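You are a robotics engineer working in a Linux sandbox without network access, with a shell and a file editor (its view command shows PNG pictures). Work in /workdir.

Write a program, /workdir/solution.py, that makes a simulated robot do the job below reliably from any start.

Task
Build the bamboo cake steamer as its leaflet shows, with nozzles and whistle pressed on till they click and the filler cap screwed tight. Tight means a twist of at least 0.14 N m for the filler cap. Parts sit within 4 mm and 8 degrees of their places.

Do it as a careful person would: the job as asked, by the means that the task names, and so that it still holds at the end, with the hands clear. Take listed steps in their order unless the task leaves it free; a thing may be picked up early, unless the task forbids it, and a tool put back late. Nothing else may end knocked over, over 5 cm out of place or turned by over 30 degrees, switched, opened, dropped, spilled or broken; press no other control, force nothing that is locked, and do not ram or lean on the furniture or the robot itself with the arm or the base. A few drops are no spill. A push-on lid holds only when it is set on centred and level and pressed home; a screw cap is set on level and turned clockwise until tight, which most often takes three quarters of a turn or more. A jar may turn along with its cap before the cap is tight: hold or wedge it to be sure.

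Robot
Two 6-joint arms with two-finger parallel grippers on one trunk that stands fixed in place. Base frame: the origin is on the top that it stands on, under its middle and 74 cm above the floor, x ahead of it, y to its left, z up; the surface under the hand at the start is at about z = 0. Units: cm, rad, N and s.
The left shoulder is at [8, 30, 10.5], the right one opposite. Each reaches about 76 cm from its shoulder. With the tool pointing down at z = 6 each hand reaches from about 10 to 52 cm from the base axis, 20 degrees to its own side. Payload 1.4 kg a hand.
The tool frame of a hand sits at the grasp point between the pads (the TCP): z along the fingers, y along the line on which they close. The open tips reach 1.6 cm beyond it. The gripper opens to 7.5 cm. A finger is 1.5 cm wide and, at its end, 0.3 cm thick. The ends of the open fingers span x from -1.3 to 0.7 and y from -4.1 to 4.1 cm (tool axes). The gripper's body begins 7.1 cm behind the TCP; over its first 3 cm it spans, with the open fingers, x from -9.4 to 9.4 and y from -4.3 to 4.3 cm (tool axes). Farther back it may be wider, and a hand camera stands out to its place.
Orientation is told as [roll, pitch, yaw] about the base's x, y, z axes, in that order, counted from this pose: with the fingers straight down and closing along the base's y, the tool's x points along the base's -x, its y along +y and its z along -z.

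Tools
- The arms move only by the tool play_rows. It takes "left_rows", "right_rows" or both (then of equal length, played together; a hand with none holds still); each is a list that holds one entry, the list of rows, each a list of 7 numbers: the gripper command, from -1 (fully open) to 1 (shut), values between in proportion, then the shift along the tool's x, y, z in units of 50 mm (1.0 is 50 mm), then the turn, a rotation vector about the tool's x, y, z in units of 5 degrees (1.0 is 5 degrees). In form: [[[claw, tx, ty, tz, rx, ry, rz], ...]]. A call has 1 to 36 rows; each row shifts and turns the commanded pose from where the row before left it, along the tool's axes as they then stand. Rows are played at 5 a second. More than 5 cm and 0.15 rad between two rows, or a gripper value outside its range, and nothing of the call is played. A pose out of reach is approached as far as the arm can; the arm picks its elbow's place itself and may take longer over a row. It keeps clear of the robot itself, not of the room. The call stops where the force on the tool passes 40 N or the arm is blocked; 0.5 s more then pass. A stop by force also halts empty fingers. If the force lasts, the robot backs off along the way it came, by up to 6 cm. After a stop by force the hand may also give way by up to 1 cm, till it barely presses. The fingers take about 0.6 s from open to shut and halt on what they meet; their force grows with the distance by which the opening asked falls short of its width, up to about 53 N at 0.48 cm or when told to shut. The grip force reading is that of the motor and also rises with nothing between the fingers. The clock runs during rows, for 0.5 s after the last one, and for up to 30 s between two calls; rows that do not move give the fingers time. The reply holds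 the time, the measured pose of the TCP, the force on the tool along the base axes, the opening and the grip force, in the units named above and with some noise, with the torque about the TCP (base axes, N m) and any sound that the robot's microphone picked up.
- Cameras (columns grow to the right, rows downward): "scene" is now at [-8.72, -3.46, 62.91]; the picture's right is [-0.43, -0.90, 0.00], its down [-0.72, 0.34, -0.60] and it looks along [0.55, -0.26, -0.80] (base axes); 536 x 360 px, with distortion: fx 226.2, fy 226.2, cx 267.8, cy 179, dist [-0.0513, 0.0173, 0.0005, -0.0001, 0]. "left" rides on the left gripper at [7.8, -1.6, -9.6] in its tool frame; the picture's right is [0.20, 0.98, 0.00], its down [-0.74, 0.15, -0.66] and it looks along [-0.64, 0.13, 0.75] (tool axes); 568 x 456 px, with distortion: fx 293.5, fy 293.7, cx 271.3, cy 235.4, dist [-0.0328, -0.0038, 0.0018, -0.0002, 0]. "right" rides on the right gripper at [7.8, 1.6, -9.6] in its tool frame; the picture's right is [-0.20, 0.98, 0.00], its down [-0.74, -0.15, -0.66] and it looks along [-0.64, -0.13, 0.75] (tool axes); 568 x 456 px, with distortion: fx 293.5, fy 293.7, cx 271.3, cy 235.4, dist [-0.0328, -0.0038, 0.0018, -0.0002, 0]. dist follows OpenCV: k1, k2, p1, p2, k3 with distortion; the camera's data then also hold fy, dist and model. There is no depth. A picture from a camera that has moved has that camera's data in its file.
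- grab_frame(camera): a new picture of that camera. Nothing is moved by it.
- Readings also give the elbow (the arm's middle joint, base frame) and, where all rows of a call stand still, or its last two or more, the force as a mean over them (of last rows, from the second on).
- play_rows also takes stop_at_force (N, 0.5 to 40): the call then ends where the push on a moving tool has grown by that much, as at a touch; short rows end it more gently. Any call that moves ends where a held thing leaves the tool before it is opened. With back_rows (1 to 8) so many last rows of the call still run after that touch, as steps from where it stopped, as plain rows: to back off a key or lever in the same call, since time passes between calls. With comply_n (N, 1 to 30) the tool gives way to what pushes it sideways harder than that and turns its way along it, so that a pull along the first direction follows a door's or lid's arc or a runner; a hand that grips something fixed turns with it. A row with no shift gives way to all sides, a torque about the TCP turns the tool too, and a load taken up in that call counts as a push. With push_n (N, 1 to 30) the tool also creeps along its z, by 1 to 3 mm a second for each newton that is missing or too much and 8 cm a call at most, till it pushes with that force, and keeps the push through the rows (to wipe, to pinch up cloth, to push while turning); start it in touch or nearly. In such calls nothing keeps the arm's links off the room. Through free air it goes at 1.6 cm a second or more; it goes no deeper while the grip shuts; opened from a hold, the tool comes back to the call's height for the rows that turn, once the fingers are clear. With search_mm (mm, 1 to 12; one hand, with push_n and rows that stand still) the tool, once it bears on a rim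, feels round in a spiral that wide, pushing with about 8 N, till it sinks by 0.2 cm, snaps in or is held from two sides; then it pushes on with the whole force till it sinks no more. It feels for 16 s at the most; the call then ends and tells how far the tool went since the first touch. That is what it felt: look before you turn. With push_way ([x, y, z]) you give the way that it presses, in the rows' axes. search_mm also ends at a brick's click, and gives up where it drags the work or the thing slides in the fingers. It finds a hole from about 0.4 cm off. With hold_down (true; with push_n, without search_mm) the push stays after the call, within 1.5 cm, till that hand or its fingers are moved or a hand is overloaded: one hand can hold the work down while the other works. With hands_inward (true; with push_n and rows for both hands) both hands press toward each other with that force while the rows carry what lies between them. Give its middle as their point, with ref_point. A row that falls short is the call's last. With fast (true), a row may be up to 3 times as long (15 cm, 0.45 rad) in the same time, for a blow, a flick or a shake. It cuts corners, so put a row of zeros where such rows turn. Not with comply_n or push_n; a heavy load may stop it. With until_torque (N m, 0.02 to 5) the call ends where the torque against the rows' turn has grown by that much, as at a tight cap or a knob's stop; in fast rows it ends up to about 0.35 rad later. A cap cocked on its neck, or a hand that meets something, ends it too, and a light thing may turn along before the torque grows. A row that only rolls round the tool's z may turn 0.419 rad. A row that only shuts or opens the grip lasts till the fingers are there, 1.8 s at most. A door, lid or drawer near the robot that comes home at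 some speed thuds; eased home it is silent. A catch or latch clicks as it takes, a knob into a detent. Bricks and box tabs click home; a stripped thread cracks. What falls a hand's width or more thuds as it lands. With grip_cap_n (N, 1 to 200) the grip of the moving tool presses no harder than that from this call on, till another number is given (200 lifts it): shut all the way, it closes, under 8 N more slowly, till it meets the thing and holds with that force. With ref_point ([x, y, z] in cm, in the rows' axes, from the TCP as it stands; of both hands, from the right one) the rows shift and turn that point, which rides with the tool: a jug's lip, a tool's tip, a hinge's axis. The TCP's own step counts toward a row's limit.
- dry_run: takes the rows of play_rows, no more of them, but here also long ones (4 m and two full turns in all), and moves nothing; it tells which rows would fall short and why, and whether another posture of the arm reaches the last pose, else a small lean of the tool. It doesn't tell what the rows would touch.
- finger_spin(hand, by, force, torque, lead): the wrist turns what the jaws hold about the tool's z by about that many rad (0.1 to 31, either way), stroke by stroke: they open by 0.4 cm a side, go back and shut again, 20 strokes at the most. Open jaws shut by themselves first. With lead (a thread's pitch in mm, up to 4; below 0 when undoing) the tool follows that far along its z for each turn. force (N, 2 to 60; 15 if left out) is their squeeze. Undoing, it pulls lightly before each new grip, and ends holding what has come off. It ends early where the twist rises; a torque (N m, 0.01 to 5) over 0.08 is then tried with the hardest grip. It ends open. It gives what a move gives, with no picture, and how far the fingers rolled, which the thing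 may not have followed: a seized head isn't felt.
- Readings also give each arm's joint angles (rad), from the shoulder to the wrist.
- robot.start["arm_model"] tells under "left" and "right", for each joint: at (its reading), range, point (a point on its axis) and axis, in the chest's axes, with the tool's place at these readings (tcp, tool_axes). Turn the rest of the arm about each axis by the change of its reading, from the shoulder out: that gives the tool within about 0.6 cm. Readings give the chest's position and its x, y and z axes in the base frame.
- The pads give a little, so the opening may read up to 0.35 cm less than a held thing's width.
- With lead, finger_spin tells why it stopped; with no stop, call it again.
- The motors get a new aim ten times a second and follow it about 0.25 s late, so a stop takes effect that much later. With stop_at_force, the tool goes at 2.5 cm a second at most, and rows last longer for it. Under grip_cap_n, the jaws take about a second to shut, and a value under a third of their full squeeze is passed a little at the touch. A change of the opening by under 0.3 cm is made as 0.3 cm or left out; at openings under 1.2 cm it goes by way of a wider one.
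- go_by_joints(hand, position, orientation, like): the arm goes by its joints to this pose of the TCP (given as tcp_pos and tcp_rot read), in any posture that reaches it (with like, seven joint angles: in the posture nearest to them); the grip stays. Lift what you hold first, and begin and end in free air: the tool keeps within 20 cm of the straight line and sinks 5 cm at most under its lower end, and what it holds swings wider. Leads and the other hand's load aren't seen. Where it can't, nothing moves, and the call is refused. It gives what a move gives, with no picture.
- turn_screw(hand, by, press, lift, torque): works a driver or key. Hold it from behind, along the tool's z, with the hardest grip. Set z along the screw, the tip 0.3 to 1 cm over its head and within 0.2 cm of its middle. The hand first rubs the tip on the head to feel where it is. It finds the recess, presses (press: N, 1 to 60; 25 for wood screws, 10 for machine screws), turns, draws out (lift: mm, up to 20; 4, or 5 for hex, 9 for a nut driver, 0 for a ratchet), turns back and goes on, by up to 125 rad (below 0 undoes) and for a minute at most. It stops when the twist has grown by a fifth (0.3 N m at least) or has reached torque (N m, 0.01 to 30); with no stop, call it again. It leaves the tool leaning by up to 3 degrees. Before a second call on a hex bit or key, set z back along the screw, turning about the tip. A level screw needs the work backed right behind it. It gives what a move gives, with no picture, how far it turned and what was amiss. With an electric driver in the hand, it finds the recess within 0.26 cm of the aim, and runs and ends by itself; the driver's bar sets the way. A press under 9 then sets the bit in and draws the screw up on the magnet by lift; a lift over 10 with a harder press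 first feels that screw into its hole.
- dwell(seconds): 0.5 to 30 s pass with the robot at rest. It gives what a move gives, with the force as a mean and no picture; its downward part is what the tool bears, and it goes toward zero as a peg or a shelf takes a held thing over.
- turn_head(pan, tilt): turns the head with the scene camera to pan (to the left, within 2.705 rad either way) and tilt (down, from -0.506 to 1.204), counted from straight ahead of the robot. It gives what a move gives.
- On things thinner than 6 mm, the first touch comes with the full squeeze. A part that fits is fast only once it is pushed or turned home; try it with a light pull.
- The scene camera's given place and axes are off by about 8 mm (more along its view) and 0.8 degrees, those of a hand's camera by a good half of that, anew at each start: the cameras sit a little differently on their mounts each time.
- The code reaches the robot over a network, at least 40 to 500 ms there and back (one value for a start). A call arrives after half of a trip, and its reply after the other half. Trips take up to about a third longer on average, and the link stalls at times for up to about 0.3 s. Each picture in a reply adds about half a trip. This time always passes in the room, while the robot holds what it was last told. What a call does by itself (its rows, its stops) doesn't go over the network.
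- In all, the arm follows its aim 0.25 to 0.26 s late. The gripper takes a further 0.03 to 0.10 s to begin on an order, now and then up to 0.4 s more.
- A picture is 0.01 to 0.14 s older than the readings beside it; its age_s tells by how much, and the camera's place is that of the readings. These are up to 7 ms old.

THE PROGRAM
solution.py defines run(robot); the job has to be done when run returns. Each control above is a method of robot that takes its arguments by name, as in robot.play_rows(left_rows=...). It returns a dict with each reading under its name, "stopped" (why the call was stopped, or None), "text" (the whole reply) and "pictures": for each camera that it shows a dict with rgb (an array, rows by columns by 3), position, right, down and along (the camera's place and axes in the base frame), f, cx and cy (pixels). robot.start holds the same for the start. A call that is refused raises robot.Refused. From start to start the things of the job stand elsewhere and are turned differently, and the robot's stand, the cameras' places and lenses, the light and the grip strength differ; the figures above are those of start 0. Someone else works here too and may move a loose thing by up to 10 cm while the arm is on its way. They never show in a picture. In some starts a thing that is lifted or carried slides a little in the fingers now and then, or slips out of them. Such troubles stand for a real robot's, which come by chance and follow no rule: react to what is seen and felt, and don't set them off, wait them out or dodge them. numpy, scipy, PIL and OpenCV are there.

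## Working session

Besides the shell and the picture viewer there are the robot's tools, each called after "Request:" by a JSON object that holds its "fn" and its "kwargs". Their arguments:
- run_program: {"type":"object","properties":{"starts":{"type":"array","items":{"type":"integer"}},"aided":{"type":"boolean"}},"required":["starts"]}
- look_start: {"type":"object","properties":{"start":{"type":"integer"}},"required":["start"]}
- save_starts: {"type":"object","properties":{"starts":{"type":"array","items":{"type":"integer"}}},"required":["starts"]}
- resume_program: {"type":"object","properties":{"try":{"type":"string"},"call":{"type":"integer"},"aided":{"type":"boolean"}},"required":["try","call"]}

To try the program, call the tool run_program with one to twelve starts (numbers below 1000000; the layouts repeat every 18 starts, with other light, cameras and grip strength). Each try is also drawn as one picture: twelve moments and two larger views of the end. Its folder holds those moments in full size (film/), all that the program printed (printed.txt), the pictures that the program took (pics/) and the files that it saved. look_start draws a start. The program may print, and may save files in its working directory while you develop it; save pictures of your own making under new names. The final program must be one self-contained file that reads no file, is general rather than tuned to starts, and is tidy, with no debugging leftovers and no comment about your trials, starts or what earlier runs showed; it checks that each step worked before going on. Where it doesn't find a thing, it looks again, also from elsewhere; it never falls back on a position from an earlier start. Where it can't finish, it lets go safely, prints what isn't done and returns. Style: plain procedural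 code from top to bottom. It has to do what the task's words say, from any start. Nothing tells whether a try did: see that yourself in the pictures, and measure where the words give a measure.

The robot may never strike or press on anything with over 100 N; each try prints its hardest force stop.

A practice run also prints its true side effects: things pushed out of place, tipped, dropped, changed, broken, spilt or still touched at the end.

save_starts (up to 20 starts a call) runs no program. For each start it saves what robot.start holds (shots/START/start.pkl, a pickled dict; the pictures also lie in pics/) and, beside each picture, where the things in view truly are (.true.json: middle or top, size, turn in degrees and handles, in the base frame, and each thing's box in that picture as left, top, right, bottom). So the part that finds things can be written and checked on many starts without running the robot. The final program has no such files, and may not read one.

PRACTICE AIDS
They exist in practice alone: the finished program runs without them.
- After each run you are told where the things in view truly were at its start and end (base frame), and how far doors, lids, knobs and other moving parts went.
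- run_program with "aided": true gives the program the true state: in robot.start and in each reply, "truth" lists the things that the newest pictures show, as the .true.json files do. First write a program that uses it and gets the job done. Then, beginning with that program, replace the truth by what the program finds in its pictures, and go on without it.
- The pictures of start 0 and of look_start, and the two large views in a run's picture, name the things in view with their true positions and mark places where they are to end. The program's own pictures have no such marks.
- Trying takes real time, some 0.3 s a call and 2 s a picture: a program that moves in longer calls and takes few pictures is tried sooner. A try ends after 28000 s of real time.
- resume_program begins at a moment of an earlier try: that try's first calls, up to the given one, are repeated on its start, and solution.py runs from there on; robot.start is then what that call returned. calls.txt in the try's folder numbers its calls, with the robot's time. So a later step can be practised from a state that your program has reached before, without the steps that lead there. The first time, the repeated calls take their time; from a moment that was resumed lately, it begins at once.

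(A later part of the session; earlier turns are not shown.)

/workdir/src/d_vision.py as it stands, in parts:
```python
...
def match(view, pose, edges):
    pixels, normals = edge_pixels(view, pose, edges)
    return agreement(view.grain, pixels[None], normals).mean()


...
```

```bash
cd /workdir && tail -n 1 runs/013_*/out.txt; awk '/FIT nozzle call 147/,0' runs/013_start8/out.txt | grep -v truth | cut -c1-250 | head -130
```

```text
==> runs/013_start1/out.txt <==
END calls 564 clock 1125 real 1900 cpu 91

==> runs/013_start3/out.txt <==
END calls 389 clock 715 real 1334 cpu 51

==> runs/013_start8/out.txt <==
END calls 193 clock 423 real 744 cpu 27
==== FIT nozzle call 147 cpu 22
 plan 4.6 (40.87 -15.56 8.25 y-173 l0.0)
 TAKE right noz19 (10.10 -46.81 0.00 y-0 l0.0) grip (10.18 -46.59 3.37 y-110 l165.0)
  #148 t341 play r n29  [10.32, -45.02, 7.65] F [0.4, 0.1, 0.8] M [0.02, -0.03, -0.02] o 4.14 g 0.0  
       trail [ 0.09 -0.    0.13] [0.52 0.35 0.46] tool (10.97 -44.77 7.34 y-110 l165.4) 
  #149 LOOK right cup20:80/6 noz19:61/0 lost: []
  #150 t343 play r n5  [9.17, -46.67, 3.61] F [0.8, -1.1, 0.8] M [0.03, 0.01, -0.04] o 4.14 g 0.0  
       trail [-0.06  0.15 -0.01] [0.38 0.39 0.32] tool (10.03 -46.40 3.22 y-110 l164.9) 
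  #151 t344 play r n2  [9.35, -46.85, 3.69] F [0.6, 0.0, 0.0] M [0.01, 0.01, -0.02] o 4.14 g 0.1  
       trail [-0.05  0.13 -0.07] [0.19 0.31 0.24] tool (10.20 -46.58 3.31 y-110 l164.9) 
  #152 t346 play r n3  [9.34, -46.85, 3.69] F [-0.3, 0.8, -0.1] M [0.01, 0.0, -0.04] o 1.44 g 53.3  
       trail [-0.06  0.13 -0.07] [0.19 0.31 0.24] tool (10.19 -46.58 3.31 y-110 l164.9) 
  #153 t348 play r n4  [9.5, -46.95, 6.93] F [-0.1, 0.2, -2.1] M [0.0, -0.01, -0.02] o 1.44 g 52.7  
       trail [ 0.03  0.02 -0.23] [0.33 0.39 0.26] tool (10.26 -46.68 6.55 y-110 l165.0) held (10.18 -46.89 3.24 y-0 l0.2)
 LINE UP
  #154 t354 play r n29  [41.52, -15.34, 14.17] F [1.5, -0.1, -0.8] M [0.01, 0.01, -0.01] o 1.44 g 53.0  
       trail [ 0.06 -0.01 -0.43] [ 0.    0.54 -0.06] tool (40.74 -15.68 14.04 y27 l165.4) held (40.91 -15.57 10.73 y137 l0.6)
  #155 LOOK right dec1:71/1 cap2:48/1 noz7:84/7 noz19:56/0 tub9:88/1 tub13:85/0 lost: []
  #156 t356 play r n2  [41.36, -15.32, 13.37] F [0.5, 0.5, 0.4] M [-0.04, -0.01, -0.01] o 1.44 g 52.3  
       trail [ 0.04  0.04 -0.47] [ 0.24  0.51 -0.03] tool (40.59 -15.65 13.20 y27 l164.2) held (40.86 -15.57 9.88 y137 l0.2)
  #157 LOOK right cap2:45/7 cap2:50/1 noz7:78/11 noz19:50/0 tub9:87/2 tub13:84/1 ?dec1:0 lost: ['dec1']
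  SETBACK the steamer is not where it was
LINE UP
 #158 t363 play r n29  [8.28, -67.85, 5.44] F [-0.3, -0.5, -0.8] M [-0.01, -0.01, -0.04] o 1.44 g 52.8  
      trail [-0.06  0.08 -0.31] [0.36 0.4  0.19] tool (9.07 -67.57 4.82 y-83 l164.5) held (9.01 -67.84 1.51 y27 l0.6)
 #159 LOOK right noz19:65/0 ?dec1:0 lost: ['dec1']
 #160 t364 play r n2  [8.25, -67.99, 4.73] F [0.2, 0.0, 0.1] M [-0.03, 0.02, 0.0] o 1.44 g 53.2  
      trail [-0.01  0.02 -0.11] [0.41 0.47 0.16] tool (9.05 -67.71 4.11 y-83 l163.9) held (9.01 -68.02 0.77 y27 l0.2)
 #161 LOOK right noz19:65/0 ?dec1:0 lost: ['dec1']
place (9.00 -68.00 0.00 y27 l0.0)
LOWER
 #162 t366 play r n2  [8.21, -67.85, 4.3] F [-0.2, -1.6, -0.2] M [0.03, 0.01, 0.02] o 1.44 g 53.2  
      trail [-0.02  0.09 -0.18] [0.49 0.33 0.09] tool (9.02 -67.57 3.68 y-83 l163.6) held (9.00 -67.90 0.33 y27 l0.1)
 #163 t367 play r n2  [8.22, -67.97, 4.38] F [0.0, 1.0, -0.6] M [0.0, -0.04, 0.0] o 1.44 g 53.4  
      trail [-0.02  0.05 -0.11] [0.36 0.32 0.  ] tool (9.03 -67.69 3.75 y-83 l163.5) held (9.01 -68.03 0.41 y27 l0.1)
 #164 t368 play r n5 {'stop_at_force': 4} [8.23, -67.91, 4.03] F [-0.7, 0.6, 1.0] M [0.02, 0.0, 0.0] o 1.44 g 52.6 stopped in row 4 (right hand): TOUCH 
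      trail [0. 0. 0.] [0. 0. 0.] tool (9.05 -67.63 3.41 y-83 l163.5) held (9.02 -67.97 0.06 y27 l0.1)
lowered 0.06 [0.02 0.03]
LET GO
 #165 t370 play r n3  [8.21, -67.99, 4.04] F [-0.1, 0.5, -0.7] M [0.02, -0.01, 0.01] o 2.53 g 0.1  
      trail [-0.02 -0.08  0.01] [0. 0. 0.] tool (9.03 -67.71 3.41 y-83 l163.5) 
 #166 t371 play r n4  [8.29, -67.92, 6.83] F [0.1, 0.4, 0.2] M [0.01, -0.01, -0.01] o 2.53 g 0.2  
      trail [-0.   -0.03 -0.2 ] [-0.01  0.01 -0.  ] tool (9.05 -67.65 6.20 y-83 l163.5) 
 #167 LOOK right noz19:73/0 ?dec1:0 lost: ['dec1']
rel (9.01 -67.99 0.02 y27 l0.4)
==== FIT nozzle call 167 cpu 24
 plan 0.4 (27.73 -17.18 8.25 y-173 l0.0)
 TAKE right noz19 (9.01 -67.99 0.02 y27 l0.4) grip (8.97 -67.71 3.37 y-83 l160.3)
  #168 t374 play r n4  [7.87, -66.03, 7.65] F [0.5, -0.9, -0.6] M [-0.02, 0.02, 0.03] o 4.14 g 0.0  
       trail [-0.11 -0.01 -0.18] [ 0.33  0.04 -0.01] tool (8.62 -65.72 6.99 y-83 l160.7) 
  #169 LOOK right noz19:66/0 ?dec1:0 lost: ['dec1']
  #170 t376 play r n5  [8.09, -68.01, 4.16] F [1.5, 0.5, -0.4] M [0.0, 0.03, -0.01] o 4.14 g 0.1  
       trail [-0.19 -0.01 -0.04] [ 0.19  0.   -0.  ] tool (8.89 -67.68 3.48 y-83 l160.6) 
  #171 t377 play r n3  [8.09, -68.05, 4.12] F [-0.4, 0.2, -0.4] M [-0.02, -0.02, 0.01] o 1.44 g 53.1  
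       trail [-0.19 -0.05 -0.08] [ 0.19  0.   -0.  ] tool (8.89 -67.72 3.44 y-83 l160.6) 
  #172 t379 play r n4  [8.22, -68.13, 7.37] F [-1.1, -0.3, -0.4] M [-0.02, 0.02, 0.01] o 1.44 g 53.5  
       trail [-0.13 -0.16 -0.24] [0.35 0.04 0.11] tool (8.96 -67.81 6.69 y-83 l160.8) held (9.00 -68.08 3.26 y27 l0.9)
 LINE UP
  #173 t385 play r n27  [29.44, -18.46, 14.85] F [4.0, -4.7, -1.8] M [-0.14, -0.11, -0.06] o 1.44 g 53.0  
       trail [ 1.09 -1.46  0.01] [-4.35 -3.66 -0.88] tool (28.56 -18.83 14.51 y36 l158.9) held (29.04 -18.90 11.11 y146 l5.7)
  SETBACK the arm fell short of its goal
LINE UP
 #174 t391 play r n28  [7.09, -66.34, 4.02] F [0.6, 1.4, 14.0] M [-0.02, -0.16, 0.03] o 1.44 g 53.4  
      trail [-1.11  1.64 -1.87] [3.86 3.43 0.89] tool (7.91 -66.03 3.36 y-83 l163.8) held (7.75 -66.14 -0.07 y27 l5.0)
 SETBACK the arm fell short of its goal
LINE UP
 #175 t393 play r n4  [8.1, -67.82, 5.24] F [1.2, -2.5, -0.6] M [0.01, 0.0, -0.03] o 1.44 g 53.4  
      trail [-0.09  0.16 -0.65] [0.79 0.42 0.35] tool (8.88 -67.49 4.57 y-82 l160.8) held (8.90 -67.78 1.15 y28 l0.9)
 #176 LOOK right noz19:68/0 ?dec1:0 lost: ['dec1']
 #177 t394 play r n2  [8.29, -67.95, 4.62] F [0.1, -0.1, -0.4] M [-0.02, 0.04, 0.01] o 1.44 g 53.4  
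      trail [-0.01  0.18 -0.75] [0.98 0.19 0.3 ] tool (9.08 -67.62 3.94 y-83 l159.9) held (9.06 -67.95 0.55 y27 l0.3)
 #178 LOOK right noz19:67/0 ?dec1:0 lost: ['dec1']
place (9.00 -68.00 0.00 y27 l0.0)
LOWER
 #179 t396 play r n2  [8.33, -67.86, 4.51] F [-0.3, -1.3, -1.0] M [0.05, 0.03, -0.01] o 1.44 g 52.9  
      trail [ 0.06  0.23 -0.76] [0.9  0.14 0.4 ] tool (9.12 -67.53 3.82 y-83 l159.3) held (9.09 -67.89 0.43 y27 l0.1)
 #180 t397 play r n2  [8.28, -67.88, 4.44] F [-0.1, 0.6, -1.3] M [0.04, 0.0, 0.01] o 1.44 g 53.3  
      trail [ 0.11  0.31 -0.73] [0.81 0.25 0.47] tool (9.07 -67.55 3.75 y-83 l159.3) held (9.04 -67.91 0.36 y27 l0.1)
 #181 t398 play r n2  [8.33, -67.95, 4.38] F [0.0, 0.1, -1.2] M [0.0, 0.01, 0.02] o 1.44 g 53.4  
      trail [ 0.2   0.32 -0.72] [0.61 0.4  0.58] tool (9.12 -67.62 3.69 y-83 l159.2) held (9.09 -67.98 0.30 y27 l0.2)
 #182 t399 play r n4 {'stop_at_force': 4} [8.24, -68.03, 4.14] F [-0.2, -1.0, 1.1] M [0.06, 0.0, -0.03] o 1.44 g 53.0 stopped in row 4 (right hand): TOUCH 
      trail [0. 0. 0.] [0. 0. 0.] tool (9.04 -67.70 3.45 y-83 l159.1) held (9.04 -68.07 0.07 y27 l0.5)
lowered 0.07 [ 0.04 -0.07]
LET GO
 #183 t401 play r n3  [8.22, -68.07, 4.15] F [-0.4, 0.1, -0.9] M [-0.01, -0.03, 0.03] o 2.53 g 0.0  
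      trail [-0.02 -0.04  0.01] [-0.    0.   -0.11] tool (9.02 -67.74 3.46 y-83 l159.1) 
 #184 t402 play r n4  [8.31, -68.13, 6.94] F [-0.1, -1.2, -0.2] M [-0.01, 0.01, 0.0] o 2.53 g 0.0  
      trail [ 0.01 -0.12 -0.2 ] [ 0.1   0.03 -0.  ] tool (9.05 -67.80 6.24 y-83 l159.2) 
 #185 LOOK right noz19:73/0 ?dec1:0 lost: ['dec1']
rel (9.04 -68.05 0.03 y27 l0.6)
==== FIT nozzle call 185 cpu 26
 plan 0.5 (40.86 -15.56 8.25 y-173 l0.0)
 TAKE right noz11 (30.98 -51.78 0.39 y2 l0.0) grip (30.92 -51.48 3.73 y-78 l160.0)
  #186 t406 play r n14  [30.4, -49.94, 7.8] F [0.4, -0.8, 0.1] M [0.03, -0.01, -0.06] o 4.14 g 0.0  
       trail [-0.1  -0.12  0.08] [ 0.24  0.35 -0.2 ] tool (30.40 -49.64 7.62 y-78 l160.3) 
  #187 LOOK right cup8:66/1 sto6:77/0 cup20:71/0 sto10:65/0 cup16:67/0 sto18:48/0 noz11:64/1 rod3:64/3 noz19:42/0 ?dec1:0 lost: ['dec1']
  #188 t408 play r n5  [30.83, -51.72, 4.02] F [0.0, -0.6, 0.7] M [-0.01, -0.01, 0.05] o 4.14 g 0.1  
       trail [-0.06 -0.07  0.18] [ 0.25  0.24 -0.15] tool (30.91 -51.42 3.83 y-78 l160.0) 
  #189 t410 play r n3  [30.81, -51.71, 4.01] F [0.1, 0.5, -0.6] M [0.0, -0.02, -0.02] o 1.45 g 52.6  
       trail [-0.08 -0.06  0.17] [ 0.25  0.24 -0.15] tool (30.89 -51.41 3.82 y-78 l160.0) 
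  #190 t411 play r n4  [30.79, -51.68, 7.07] F [-0.1, 0.6, -1.2] M [0.01, 0.04, 0.01] o 1.45 g 53.0  
       trail [-0.14 -0.04 -0.18] [ 0.26  0.41 -0.16] tool (30.82 -51.38 6.87 y-78 l160.1) held (30.88 -51.75 3.44 y2 l0.2)
 LINE UP
  #191 t417 play r n23  [41.37, -15.59, 14.67] F [-0.6, 0.0, -0.5] M [-0.02, 0.0, 0.0] o 1.45 g 53.1  
       trail [ 0.05 -0.19 -0.11] [-0.02  0.42 -0.32] tool (40.56 -15.92 14.47 y27 l160.4) held (40.87 -15.74 11.04 y107 l0.4)
  #192 LOOK right noz11:62/1 tub9:87/2 tub13:86/0 ?dec1:0 lost: ['dec1']
  SETBACK the steamer is not where it was
#193 t423 play r n23  [9.09, -64.71, 27.44] F [0.4, 0.9, -0.5] M [-0.01, 0.01, -0.01] o 7.5 g 0.0  {'heard': 'thud'}
     trail [-0.01 -0.15 -0.07] [ 0.28  0.45 -0.06] tool (9.39 -64.56 26.62 y-85 l145.4) held (9.45 -65.83 23.47 y-5 l13.9)
END calls 193 clock 423 real 744 cpu 27
```

```bash
cd /workdir && python3 - <<'E'
import pickle,collections,glob,re
c=collections.Counter(); ex={}
for f in glob.glob('runs/0[01][0-9]*/log.pkl'):
    try: L=pickle.load(open(f,'rb'))
    except Exception as e: continue
    for e in L:
        if not isinstance(e,tuple): break
        n,k,r=e
        if isinstance(r,str): print('REF',r[:300]); continue
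        if r.get('stopped'):
            key=re.sub(r'[-0-9.]+','#',r['stopped'])[:200]; c[key]+=1; ex[key]=(f,r['text'][:900])
        for a in r:
            c['KEY '+a]+=1
for k,v in c.items(): print(v,k)
for k,(f,t) in ex.items(): print('----',f,k[:60]); print('\n'.join(l for l in t.split('\n') if not re.match(r'(left|right)_|chest|clock|head',l)))
E
```

```text
2241 KEY stopped
2241 KEY text
592 KEY taken
2200 KEY truth
2241 KEY pictures
1649 KEY clock
1649 KEY left_tcp_pos
1649 KEY left_tcp_rot
1649 KEY left_force
1649 KEY left_moment
1649 KEY left_opening
1649 KEY left_grip_force
1649 KEY left_joint angles
1649 KEY left_elbow
1649 KEY right_tcp_pos
1649 KEY right_tcp_rot
1649 KEY right_force
1649 KEY right_moment
1649 KEY right_opening
1649 KEY right_grip_force
1649 KEY right_joint angles
1649 KEY right_elbow
915 KEY left joints allow a turn about the tool's z of
1649 KEY chest position
1649 KEY chest axes
1649 KEY head pan, tilt
439 KEY left_mean force
439 KEY right_mean force
1 stopped in row # (left hand): the held thing left the tool; the commanded pose is now the measured one
7 KEY stopped in row 4 (left hand)
733 KEY right joints allow a turn about the tool's z of
28 stopped in row # (right hand): the force on the tool changed by as much as was asked; the commanded pose now lies on the row's line, as far along as the tool got
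3 KEY stopped in row 3 (right hand)
3 KEY stopped in row 2 (right hand)
21 KEY heard
2 KEY stopped in row 5 (right hand)
40 stopped in row # (left hand): the force on the tool changed by as much as was asked; the commanded pose now lies on the row's line, as far along as the tool got
3 KEY stopped in row 2 (left hand)
4 stopped in row # (left hand): the torque grew by the amount asked; the commanded pose is now the measured one
5 KEY stopped in row 6 (left hand)
6 KEY stopped in row 7 (right hand)
5 KEY stopped in row 3 (left hand)
6 KEY stopped in row 5 (left hand)
3 KEY stopped in row 24 (left hand)
7 stopped in row # (left hand): it sank and bears again, or is held from two sides; the commanded pose is now the measured one
7 KEY the left tool went since the first touch
12 KEY stopped in row 10 (left hand)
6 KEY stopped in row 6 (right hand)
4 stopped in row # (right hand): it sank and bears again, or is held from two sides; the commanded pose is now the measured one
6 KEY the right tool went since the first touch
4 KEY stopped in row 10 (right hand)
1 KEY stopped in row 14 (right hand)
3 KEY stopped in row 9 (right hand)
1 KEY stopped in row 11 (right hand)
5 KEY stopped in row 9 (left hand)
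5 KEY stopped in row 7 (left hand)
1 KEY stopped in row 8 (right hand)
1 stopped in row # (right hand): the torque grew by the amount asked; the commanded pose is now the measured one
1 KEY stopped in row 24 (right hand)
3 KEY stopped in row 4 (right hand)
1 KEY stopped in row 14 (left hand)
1 stopped in row # (right hand): the arm was blocked; the commanded pose is now the measured one
1 KEY the right forearm leant on something, up to 22 N
62 KEY stops so far
1 KEY right hand out of reach, approached as far as the arm can
---- runs/011_start3/log.pkl stopped in row # (left hand): the held thing left the tool; 
left joints allow a turn about the tool's z of: [2.269, -1.92]
stopped in row 4 (left hand): the held thing left the to
---- runs/013_start1/log.pkl stopped in row # (right hand): the force on the tool changed
right joints allow a turn about the tool's z of: [2.094, -1.92]
stopped in row 9 (right hand): the force on the tool changed by as much as was asked; the commanded pose now lies on the row's li
---- runs/013_start1/log.pkl stopped in row # (left hand): the force on the tool changed 
left joints allow a turn about the tool's z of: [2.094, -2.094]
stopped in row 9 (left hand): the force on the tool changed by as much as was asked; the commanded pose now lies on the row's line, a
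---- runs/013_start1/log.pkl stopped in row # (left hand): the torque grew by the amount 
left joints allow a turn about the tool's z of: [0.873, -3.316]
stopped in row 24 (left hand): the torque grew by the amount asked; the commanded pose is now the measured one
---- runs/013_start1/log.pkl stopped in row # (left hand): it sank and bears again, or is
left joints allow a turn about the tool's z of: [2.094, -2.269]
the left tool went since the first touch: [0.0, 0.13, -0.5]
---- runs/013_start1/log.pkl stopped in row # (right hand): it sank and bears again, or i
right joints allow a turn about the tool's z of: [2.094, -1.92]
the right tool went since the first touch: [-0.06, 0.06, -0.54]
---- runs/013_start8/log.pkl stopped in row # (right hand): the torque grew by the amount
right joints allow a turn about the tool's z of: [0.873, -3.316]
stopped in row 24 (right hand): the torque grew by the amount asked; the commanded pose is now the measured one
---- runs/013_start1/log.pkl stopped in row # (right hand): the arm was blocked; the comm
right joints allow a turn about the tool's z of: [0.873, -3.665]
the right forearm leant on something, up to 22 N
stops so far: 1
stopped in row 9 (right hand): the arm was blocked; the commanded pose is 
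```

```bash
cd /workdir && python3 - <<'E'
import pickle,re
L=pickle.load(open('runs/013_start1/log.pkl','rb'))
for i,(n,k,r) in enumerate(L):
    if isinstance(r,dict) and any('out of reach' in a or 'leant' in a for a in r):
        print(i+1); print(r['text'][:1500]); print({a:b for a,b in r.items() if 'reach' in a or 'leant' in a})
E
grep -n -A6 -B6 "out of reach" runs/013_start1/out.txt | grep -v truth| cut -c1-300; python3 dev/ov.py 013_start8 3 0.8 155 157 192
```

```text
446
clock: 875.1
left_tcp_pos: [12.68, 64.5, 28.12]
left_tcp_rot: [-0.01, -0.669, 1.4]
left_force: [0.2, -1.0, 0.1]
left_moment: [0.01, 0.03, 0.02]
left_opening: 7.49
left_grip_force: 0.0
left_joint angles: [-1.382, 0.0, 0.0, 1.279, 1.196, 1.571, 0.014]
left_elbow: [6.4, 31.9, 36.9]
right_tcp_pos: [-2.07, -16.46, 14.78]
right_tcp_rot: [0.054, -0.08, 0.719]
right_force: [-0.3, -0.1, -0.7]
right_moment: [0.0, -0.01, 0.01]
right_opening: 7.49
right_grip_force: 0.1
right_joint angles: [1.908, -0.456, 0.0, 2.072, 1.445, 1.627, 1.183]
right_elbow: [9.23, -39.11, 34.2]
right joints allow a turn about the tool's z of: [0.873, -3.665]
the right forearm leant on something, up to 22 N
chest position: [0.01, -0.01, 10.5]
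chest axes: [[1.0, 0.0, 0.0], [0.0, 1.0, 0.0], [0.0, 0.0, 1.0]]
head pan, tilt: [0.346, 1.016]
stops so far: 1
stopped in row 9 (right hand): the arm was blocked; the commanded pose is now the measured one
{'the right forearm leant on something, up to 22 N': ''}
500
clock: 990.2
left_tcp_pos: [12.87, 64.28, 28.1]
left_tcp_rot: [0.003, -0.67, 1.384]
left_force: [0.9, 0.0, 0.0]
left_moment: [-0.01, 0.0, 0.0]
left_opening: 7.49
left_grip_force: 0.0
left_joint angles: [-1.368, -0.01, 0.0, 1.292, 1.19, 1.585, 0.012]
left_elbow: [6.4, 31.71, 36.91]
right_tcp_pos: [22.28, -22.58, 19.45]
right_tcp_rot: [-0.138, -0.475, 1.763]
right_force: [-0.4, 0.2, -2.1]
right_moment: [-0.02, 0.02, -0.01]
right_opening: 7.49
right_grip_force: 0.1
right_joint angles: [0.229, -0.457, 0.0, 1.894, 1.531, 1.107, -1.459]
right_elbow: [-3.4, -32.2, 34.21]
right hand out of reach, approached as far as the arm can: row 3 (row 3: joint 4 at its end (1 is at the shoulder); short by 0.8 cm and 0.0 rad)
right joints allow a turn about the tool's z of: [2.443, -0.175]
chest position: [0.01, -0.01, 10.5]
chest axes: [[1.0, 0.0, 0.0], [0.0, 1.0, 0.0], [0.0, 0.0, 1.0]]
head pan, tilt: [0.346, 1.016]
stops so far: 1
{'right hand out of reach, approached as far as the arm can': 'row 3 (row 3: joint 4 at its end (1 is at the shoulder); short by 0.8 cm and 0.0 rad)'}
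1162-  #497 LOOK right sto10:84/1 sto14:83/0 sto18:76/0 sto6:69/0 ?tub17:0 lost: ['tub17']
1164-  #498 t989 play r n14  [21.47, -22.49, 13.52] F [0.8, 0.1, 0.5] M [-0.02, 0.01, -0.01] o 7.49 g 0.0  {'stops so far': 1}
1165-       trail [ 0.02 -0.09  0.14] [ 0.05 -0.12 -0.12] tool (20.94 -23.03 13.14 y96 l154.9) 
1166-  #499 LOOK right sto10:80/1 sto18:65/0 sto6:52/0 ?tub17:0 lost: ['tub17']
1168:  #500 t990 play r n17  [22.28, -22.58, 19.45] F [-0.4, 0.2, -2.1] M [-0.02, 0.02, -0.01] o 7.49 g 0.1  {'right hand out of reach, approached as far as the arm can': 'row 3 (row 3: joint 4 at its end (1 is at the shoulder); short by 0.8 cm and 0.0 rad)', 'stops so far': 1}
1169-       trail [18.76 -7.18  2.02] [19.43 -9.25 18.75] tool (21.65 -23.11 18.97 y96 l152.8) 
1170-  SETBACK the arm fell short of its goal
1171-==== FIT tube call 500 cpu 77
1172- HUNT tub17
1173-  #501 t995 play r n18  [41.79, -29.9, 27.1] F [-0.7, -0.2, -0.7] M [0.03, 0.01, 0.04] o 7.49 g 0.1  {'stops so far': 1}
1174-       trail [-0.02  0.11 -0.05] [ 0.44 -0.05  0.35] tool (41.20 -29.93 26.33 y0 l144.9) 
```

View /workdir/v/a.png

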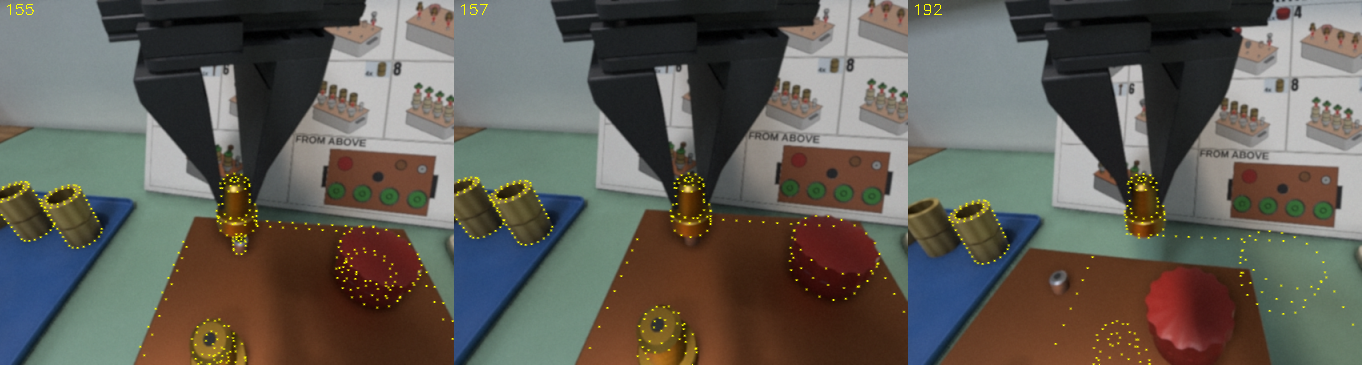

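```bash
cd /workdir && python3 - <<'E'
import pickle,re
for run in ('013_start8','013_start1','013_start3','012_start1','012_start3','008_start3','008_start7','007_start3','007_start7'):
    try: L=pickle.load(open(f'runs/{run}/log.pkl','rb'))
    except Exception as e: print(run,e); continue
    last=None
    print(run)
    for i,(n,k,r) in enumerate(L):
        if isinstance(r,dict) and r.get('truth'):
            T=r['truth']; T=T if isinstance(T,list) else T['things']
            b=[t for t in T if t['name']=='steamer boiler']
            if b:
                c=(*b[0]['centre'],b[0]['yaw'])
                if last is None or max(abs(x-y) for x,y in zip(c,last))>0.25: print('  ',i+1,n,c,r.get('right_tcp_pos'),r.get('left_tcp_pos')); last=c
E
```

```text
013_start8
   1 play_rows (31.9, -20.3, 4.0, -173.0) [15.79, -53.91, 13.16] [39.92, 29.89, 26.96]
   173 play_rows (28.7, -15.7, 4.0, -176.0) [29.44, -18.46, 14.85] [12.5, 65.27, 28.85]
013_start1
   1 play_rows (35.5, 18.1, 4.0, -89.0) [39.96, -29.74, 13.02] [39.76, 29.89, 26.96]
013_start3
   1 play_rows (31.7, 12.3, 4.0, 92.0) [39.67, -29.82, 13.13] [40.0, 29.79, 26.85]
012_start1
   1 play_rows (35.5, 18.1, 4.0, -89.0) [39.96, -29.73, 13.02] [39.79, 29.94, 26.91]
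012_start3
   1 play_rows (31.7, 12.3, 4.0, 92.0) [39.67, -29.81, 13.13] [39.96, 29.8, 26.81]
008_start3
   1 play_rows (31.7, 12.3, 4.0, 92.0) [39.67, -29.82, 13.13] [40.01, 29.82, 26.85]
008_start7
   1 play_rows (29.8, -24.2, 4.0, -9.0) [8.63, -64.24, 13.13] [39.97, 29.76, 26.92]
   30 play_rows (30.7, -31.2, 4.0, -10.0) [28.54, 4.22, 8.19] [12.14, 63.83, 26.56]
007_start3
   1 play_rows (31.7, 12.3, 4.0, 92.0) [39.67, -29.82, 13.13] [40.03, 29.81, 26.91]
   30 play_rows (33.3, 12.7, 5.5, 92.0) [39.6, -30.49, 25.97] [39.96, 13.2, 9.43]
   31 play_rows (21.1, 8.2, 5.7, 171.0) [39.6, -30.49, 25.98] [21.94, 14.39, 9.85]
007_start7
   1 play_rows (29.8, -24.2, 4.0, -9.0) [8.63, -64.24, 13.13] [40.01, 29.79, 26.87]
   30 play_rows (28.4, -25.2, 5.5, -10.0) [27.08, -31.99, 9.32] [11.48, 63.47, 27.13]
   31 play_rows (31.4, -20.7, 5.2, -1.0) [31.1, -27.48, 8.9] [11.48, 63.47, 27.13]
   33 play_rows (31.5, -19.9, 4.3, 0.0) [31.28, -26.88, 7.48] [11.48, 63.47, 27.13]
   35 play_rows (31.5, -19.4, 4.1, 0.0) [31.32, -26.57, 7.12] [11.48, 63.47, 27.13]
```

```bash
cd /workdir
cp -r src /tmp/src_013; grep -E "LOOK" runs/013_start1/out.txt | head -14 | sed -E 's/.*(#[0-9]+ LOOK [a-z]+).*(\?tub17:[0-9]+).*/\1 \2/' | cut -c1-100; python3 dev/ov.py 013_start1 3 0.9 4 13 15 20 22
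```

```text
#4 LOOK scene ?tub17:35
#6 LOOK scene ?tub17:36
#9 LOOK left ?tub17:17
#11 LOOK left ?tub17:24
#13 LOOK left ?tub17:16
#15 LOOK left ?tub17:0
#17 LOOK left ?tub17:0
#20 LOOK right ?tub17:0
#22 LOOK right ?tub17:0
#24 LOOK right ?tub17:0
#26 LOOK right ?tub17:0
#28 LOOK right ?tub17:0
#31 LOOK left ?tub17:13
#36 LOOK left ?tub17:0
```

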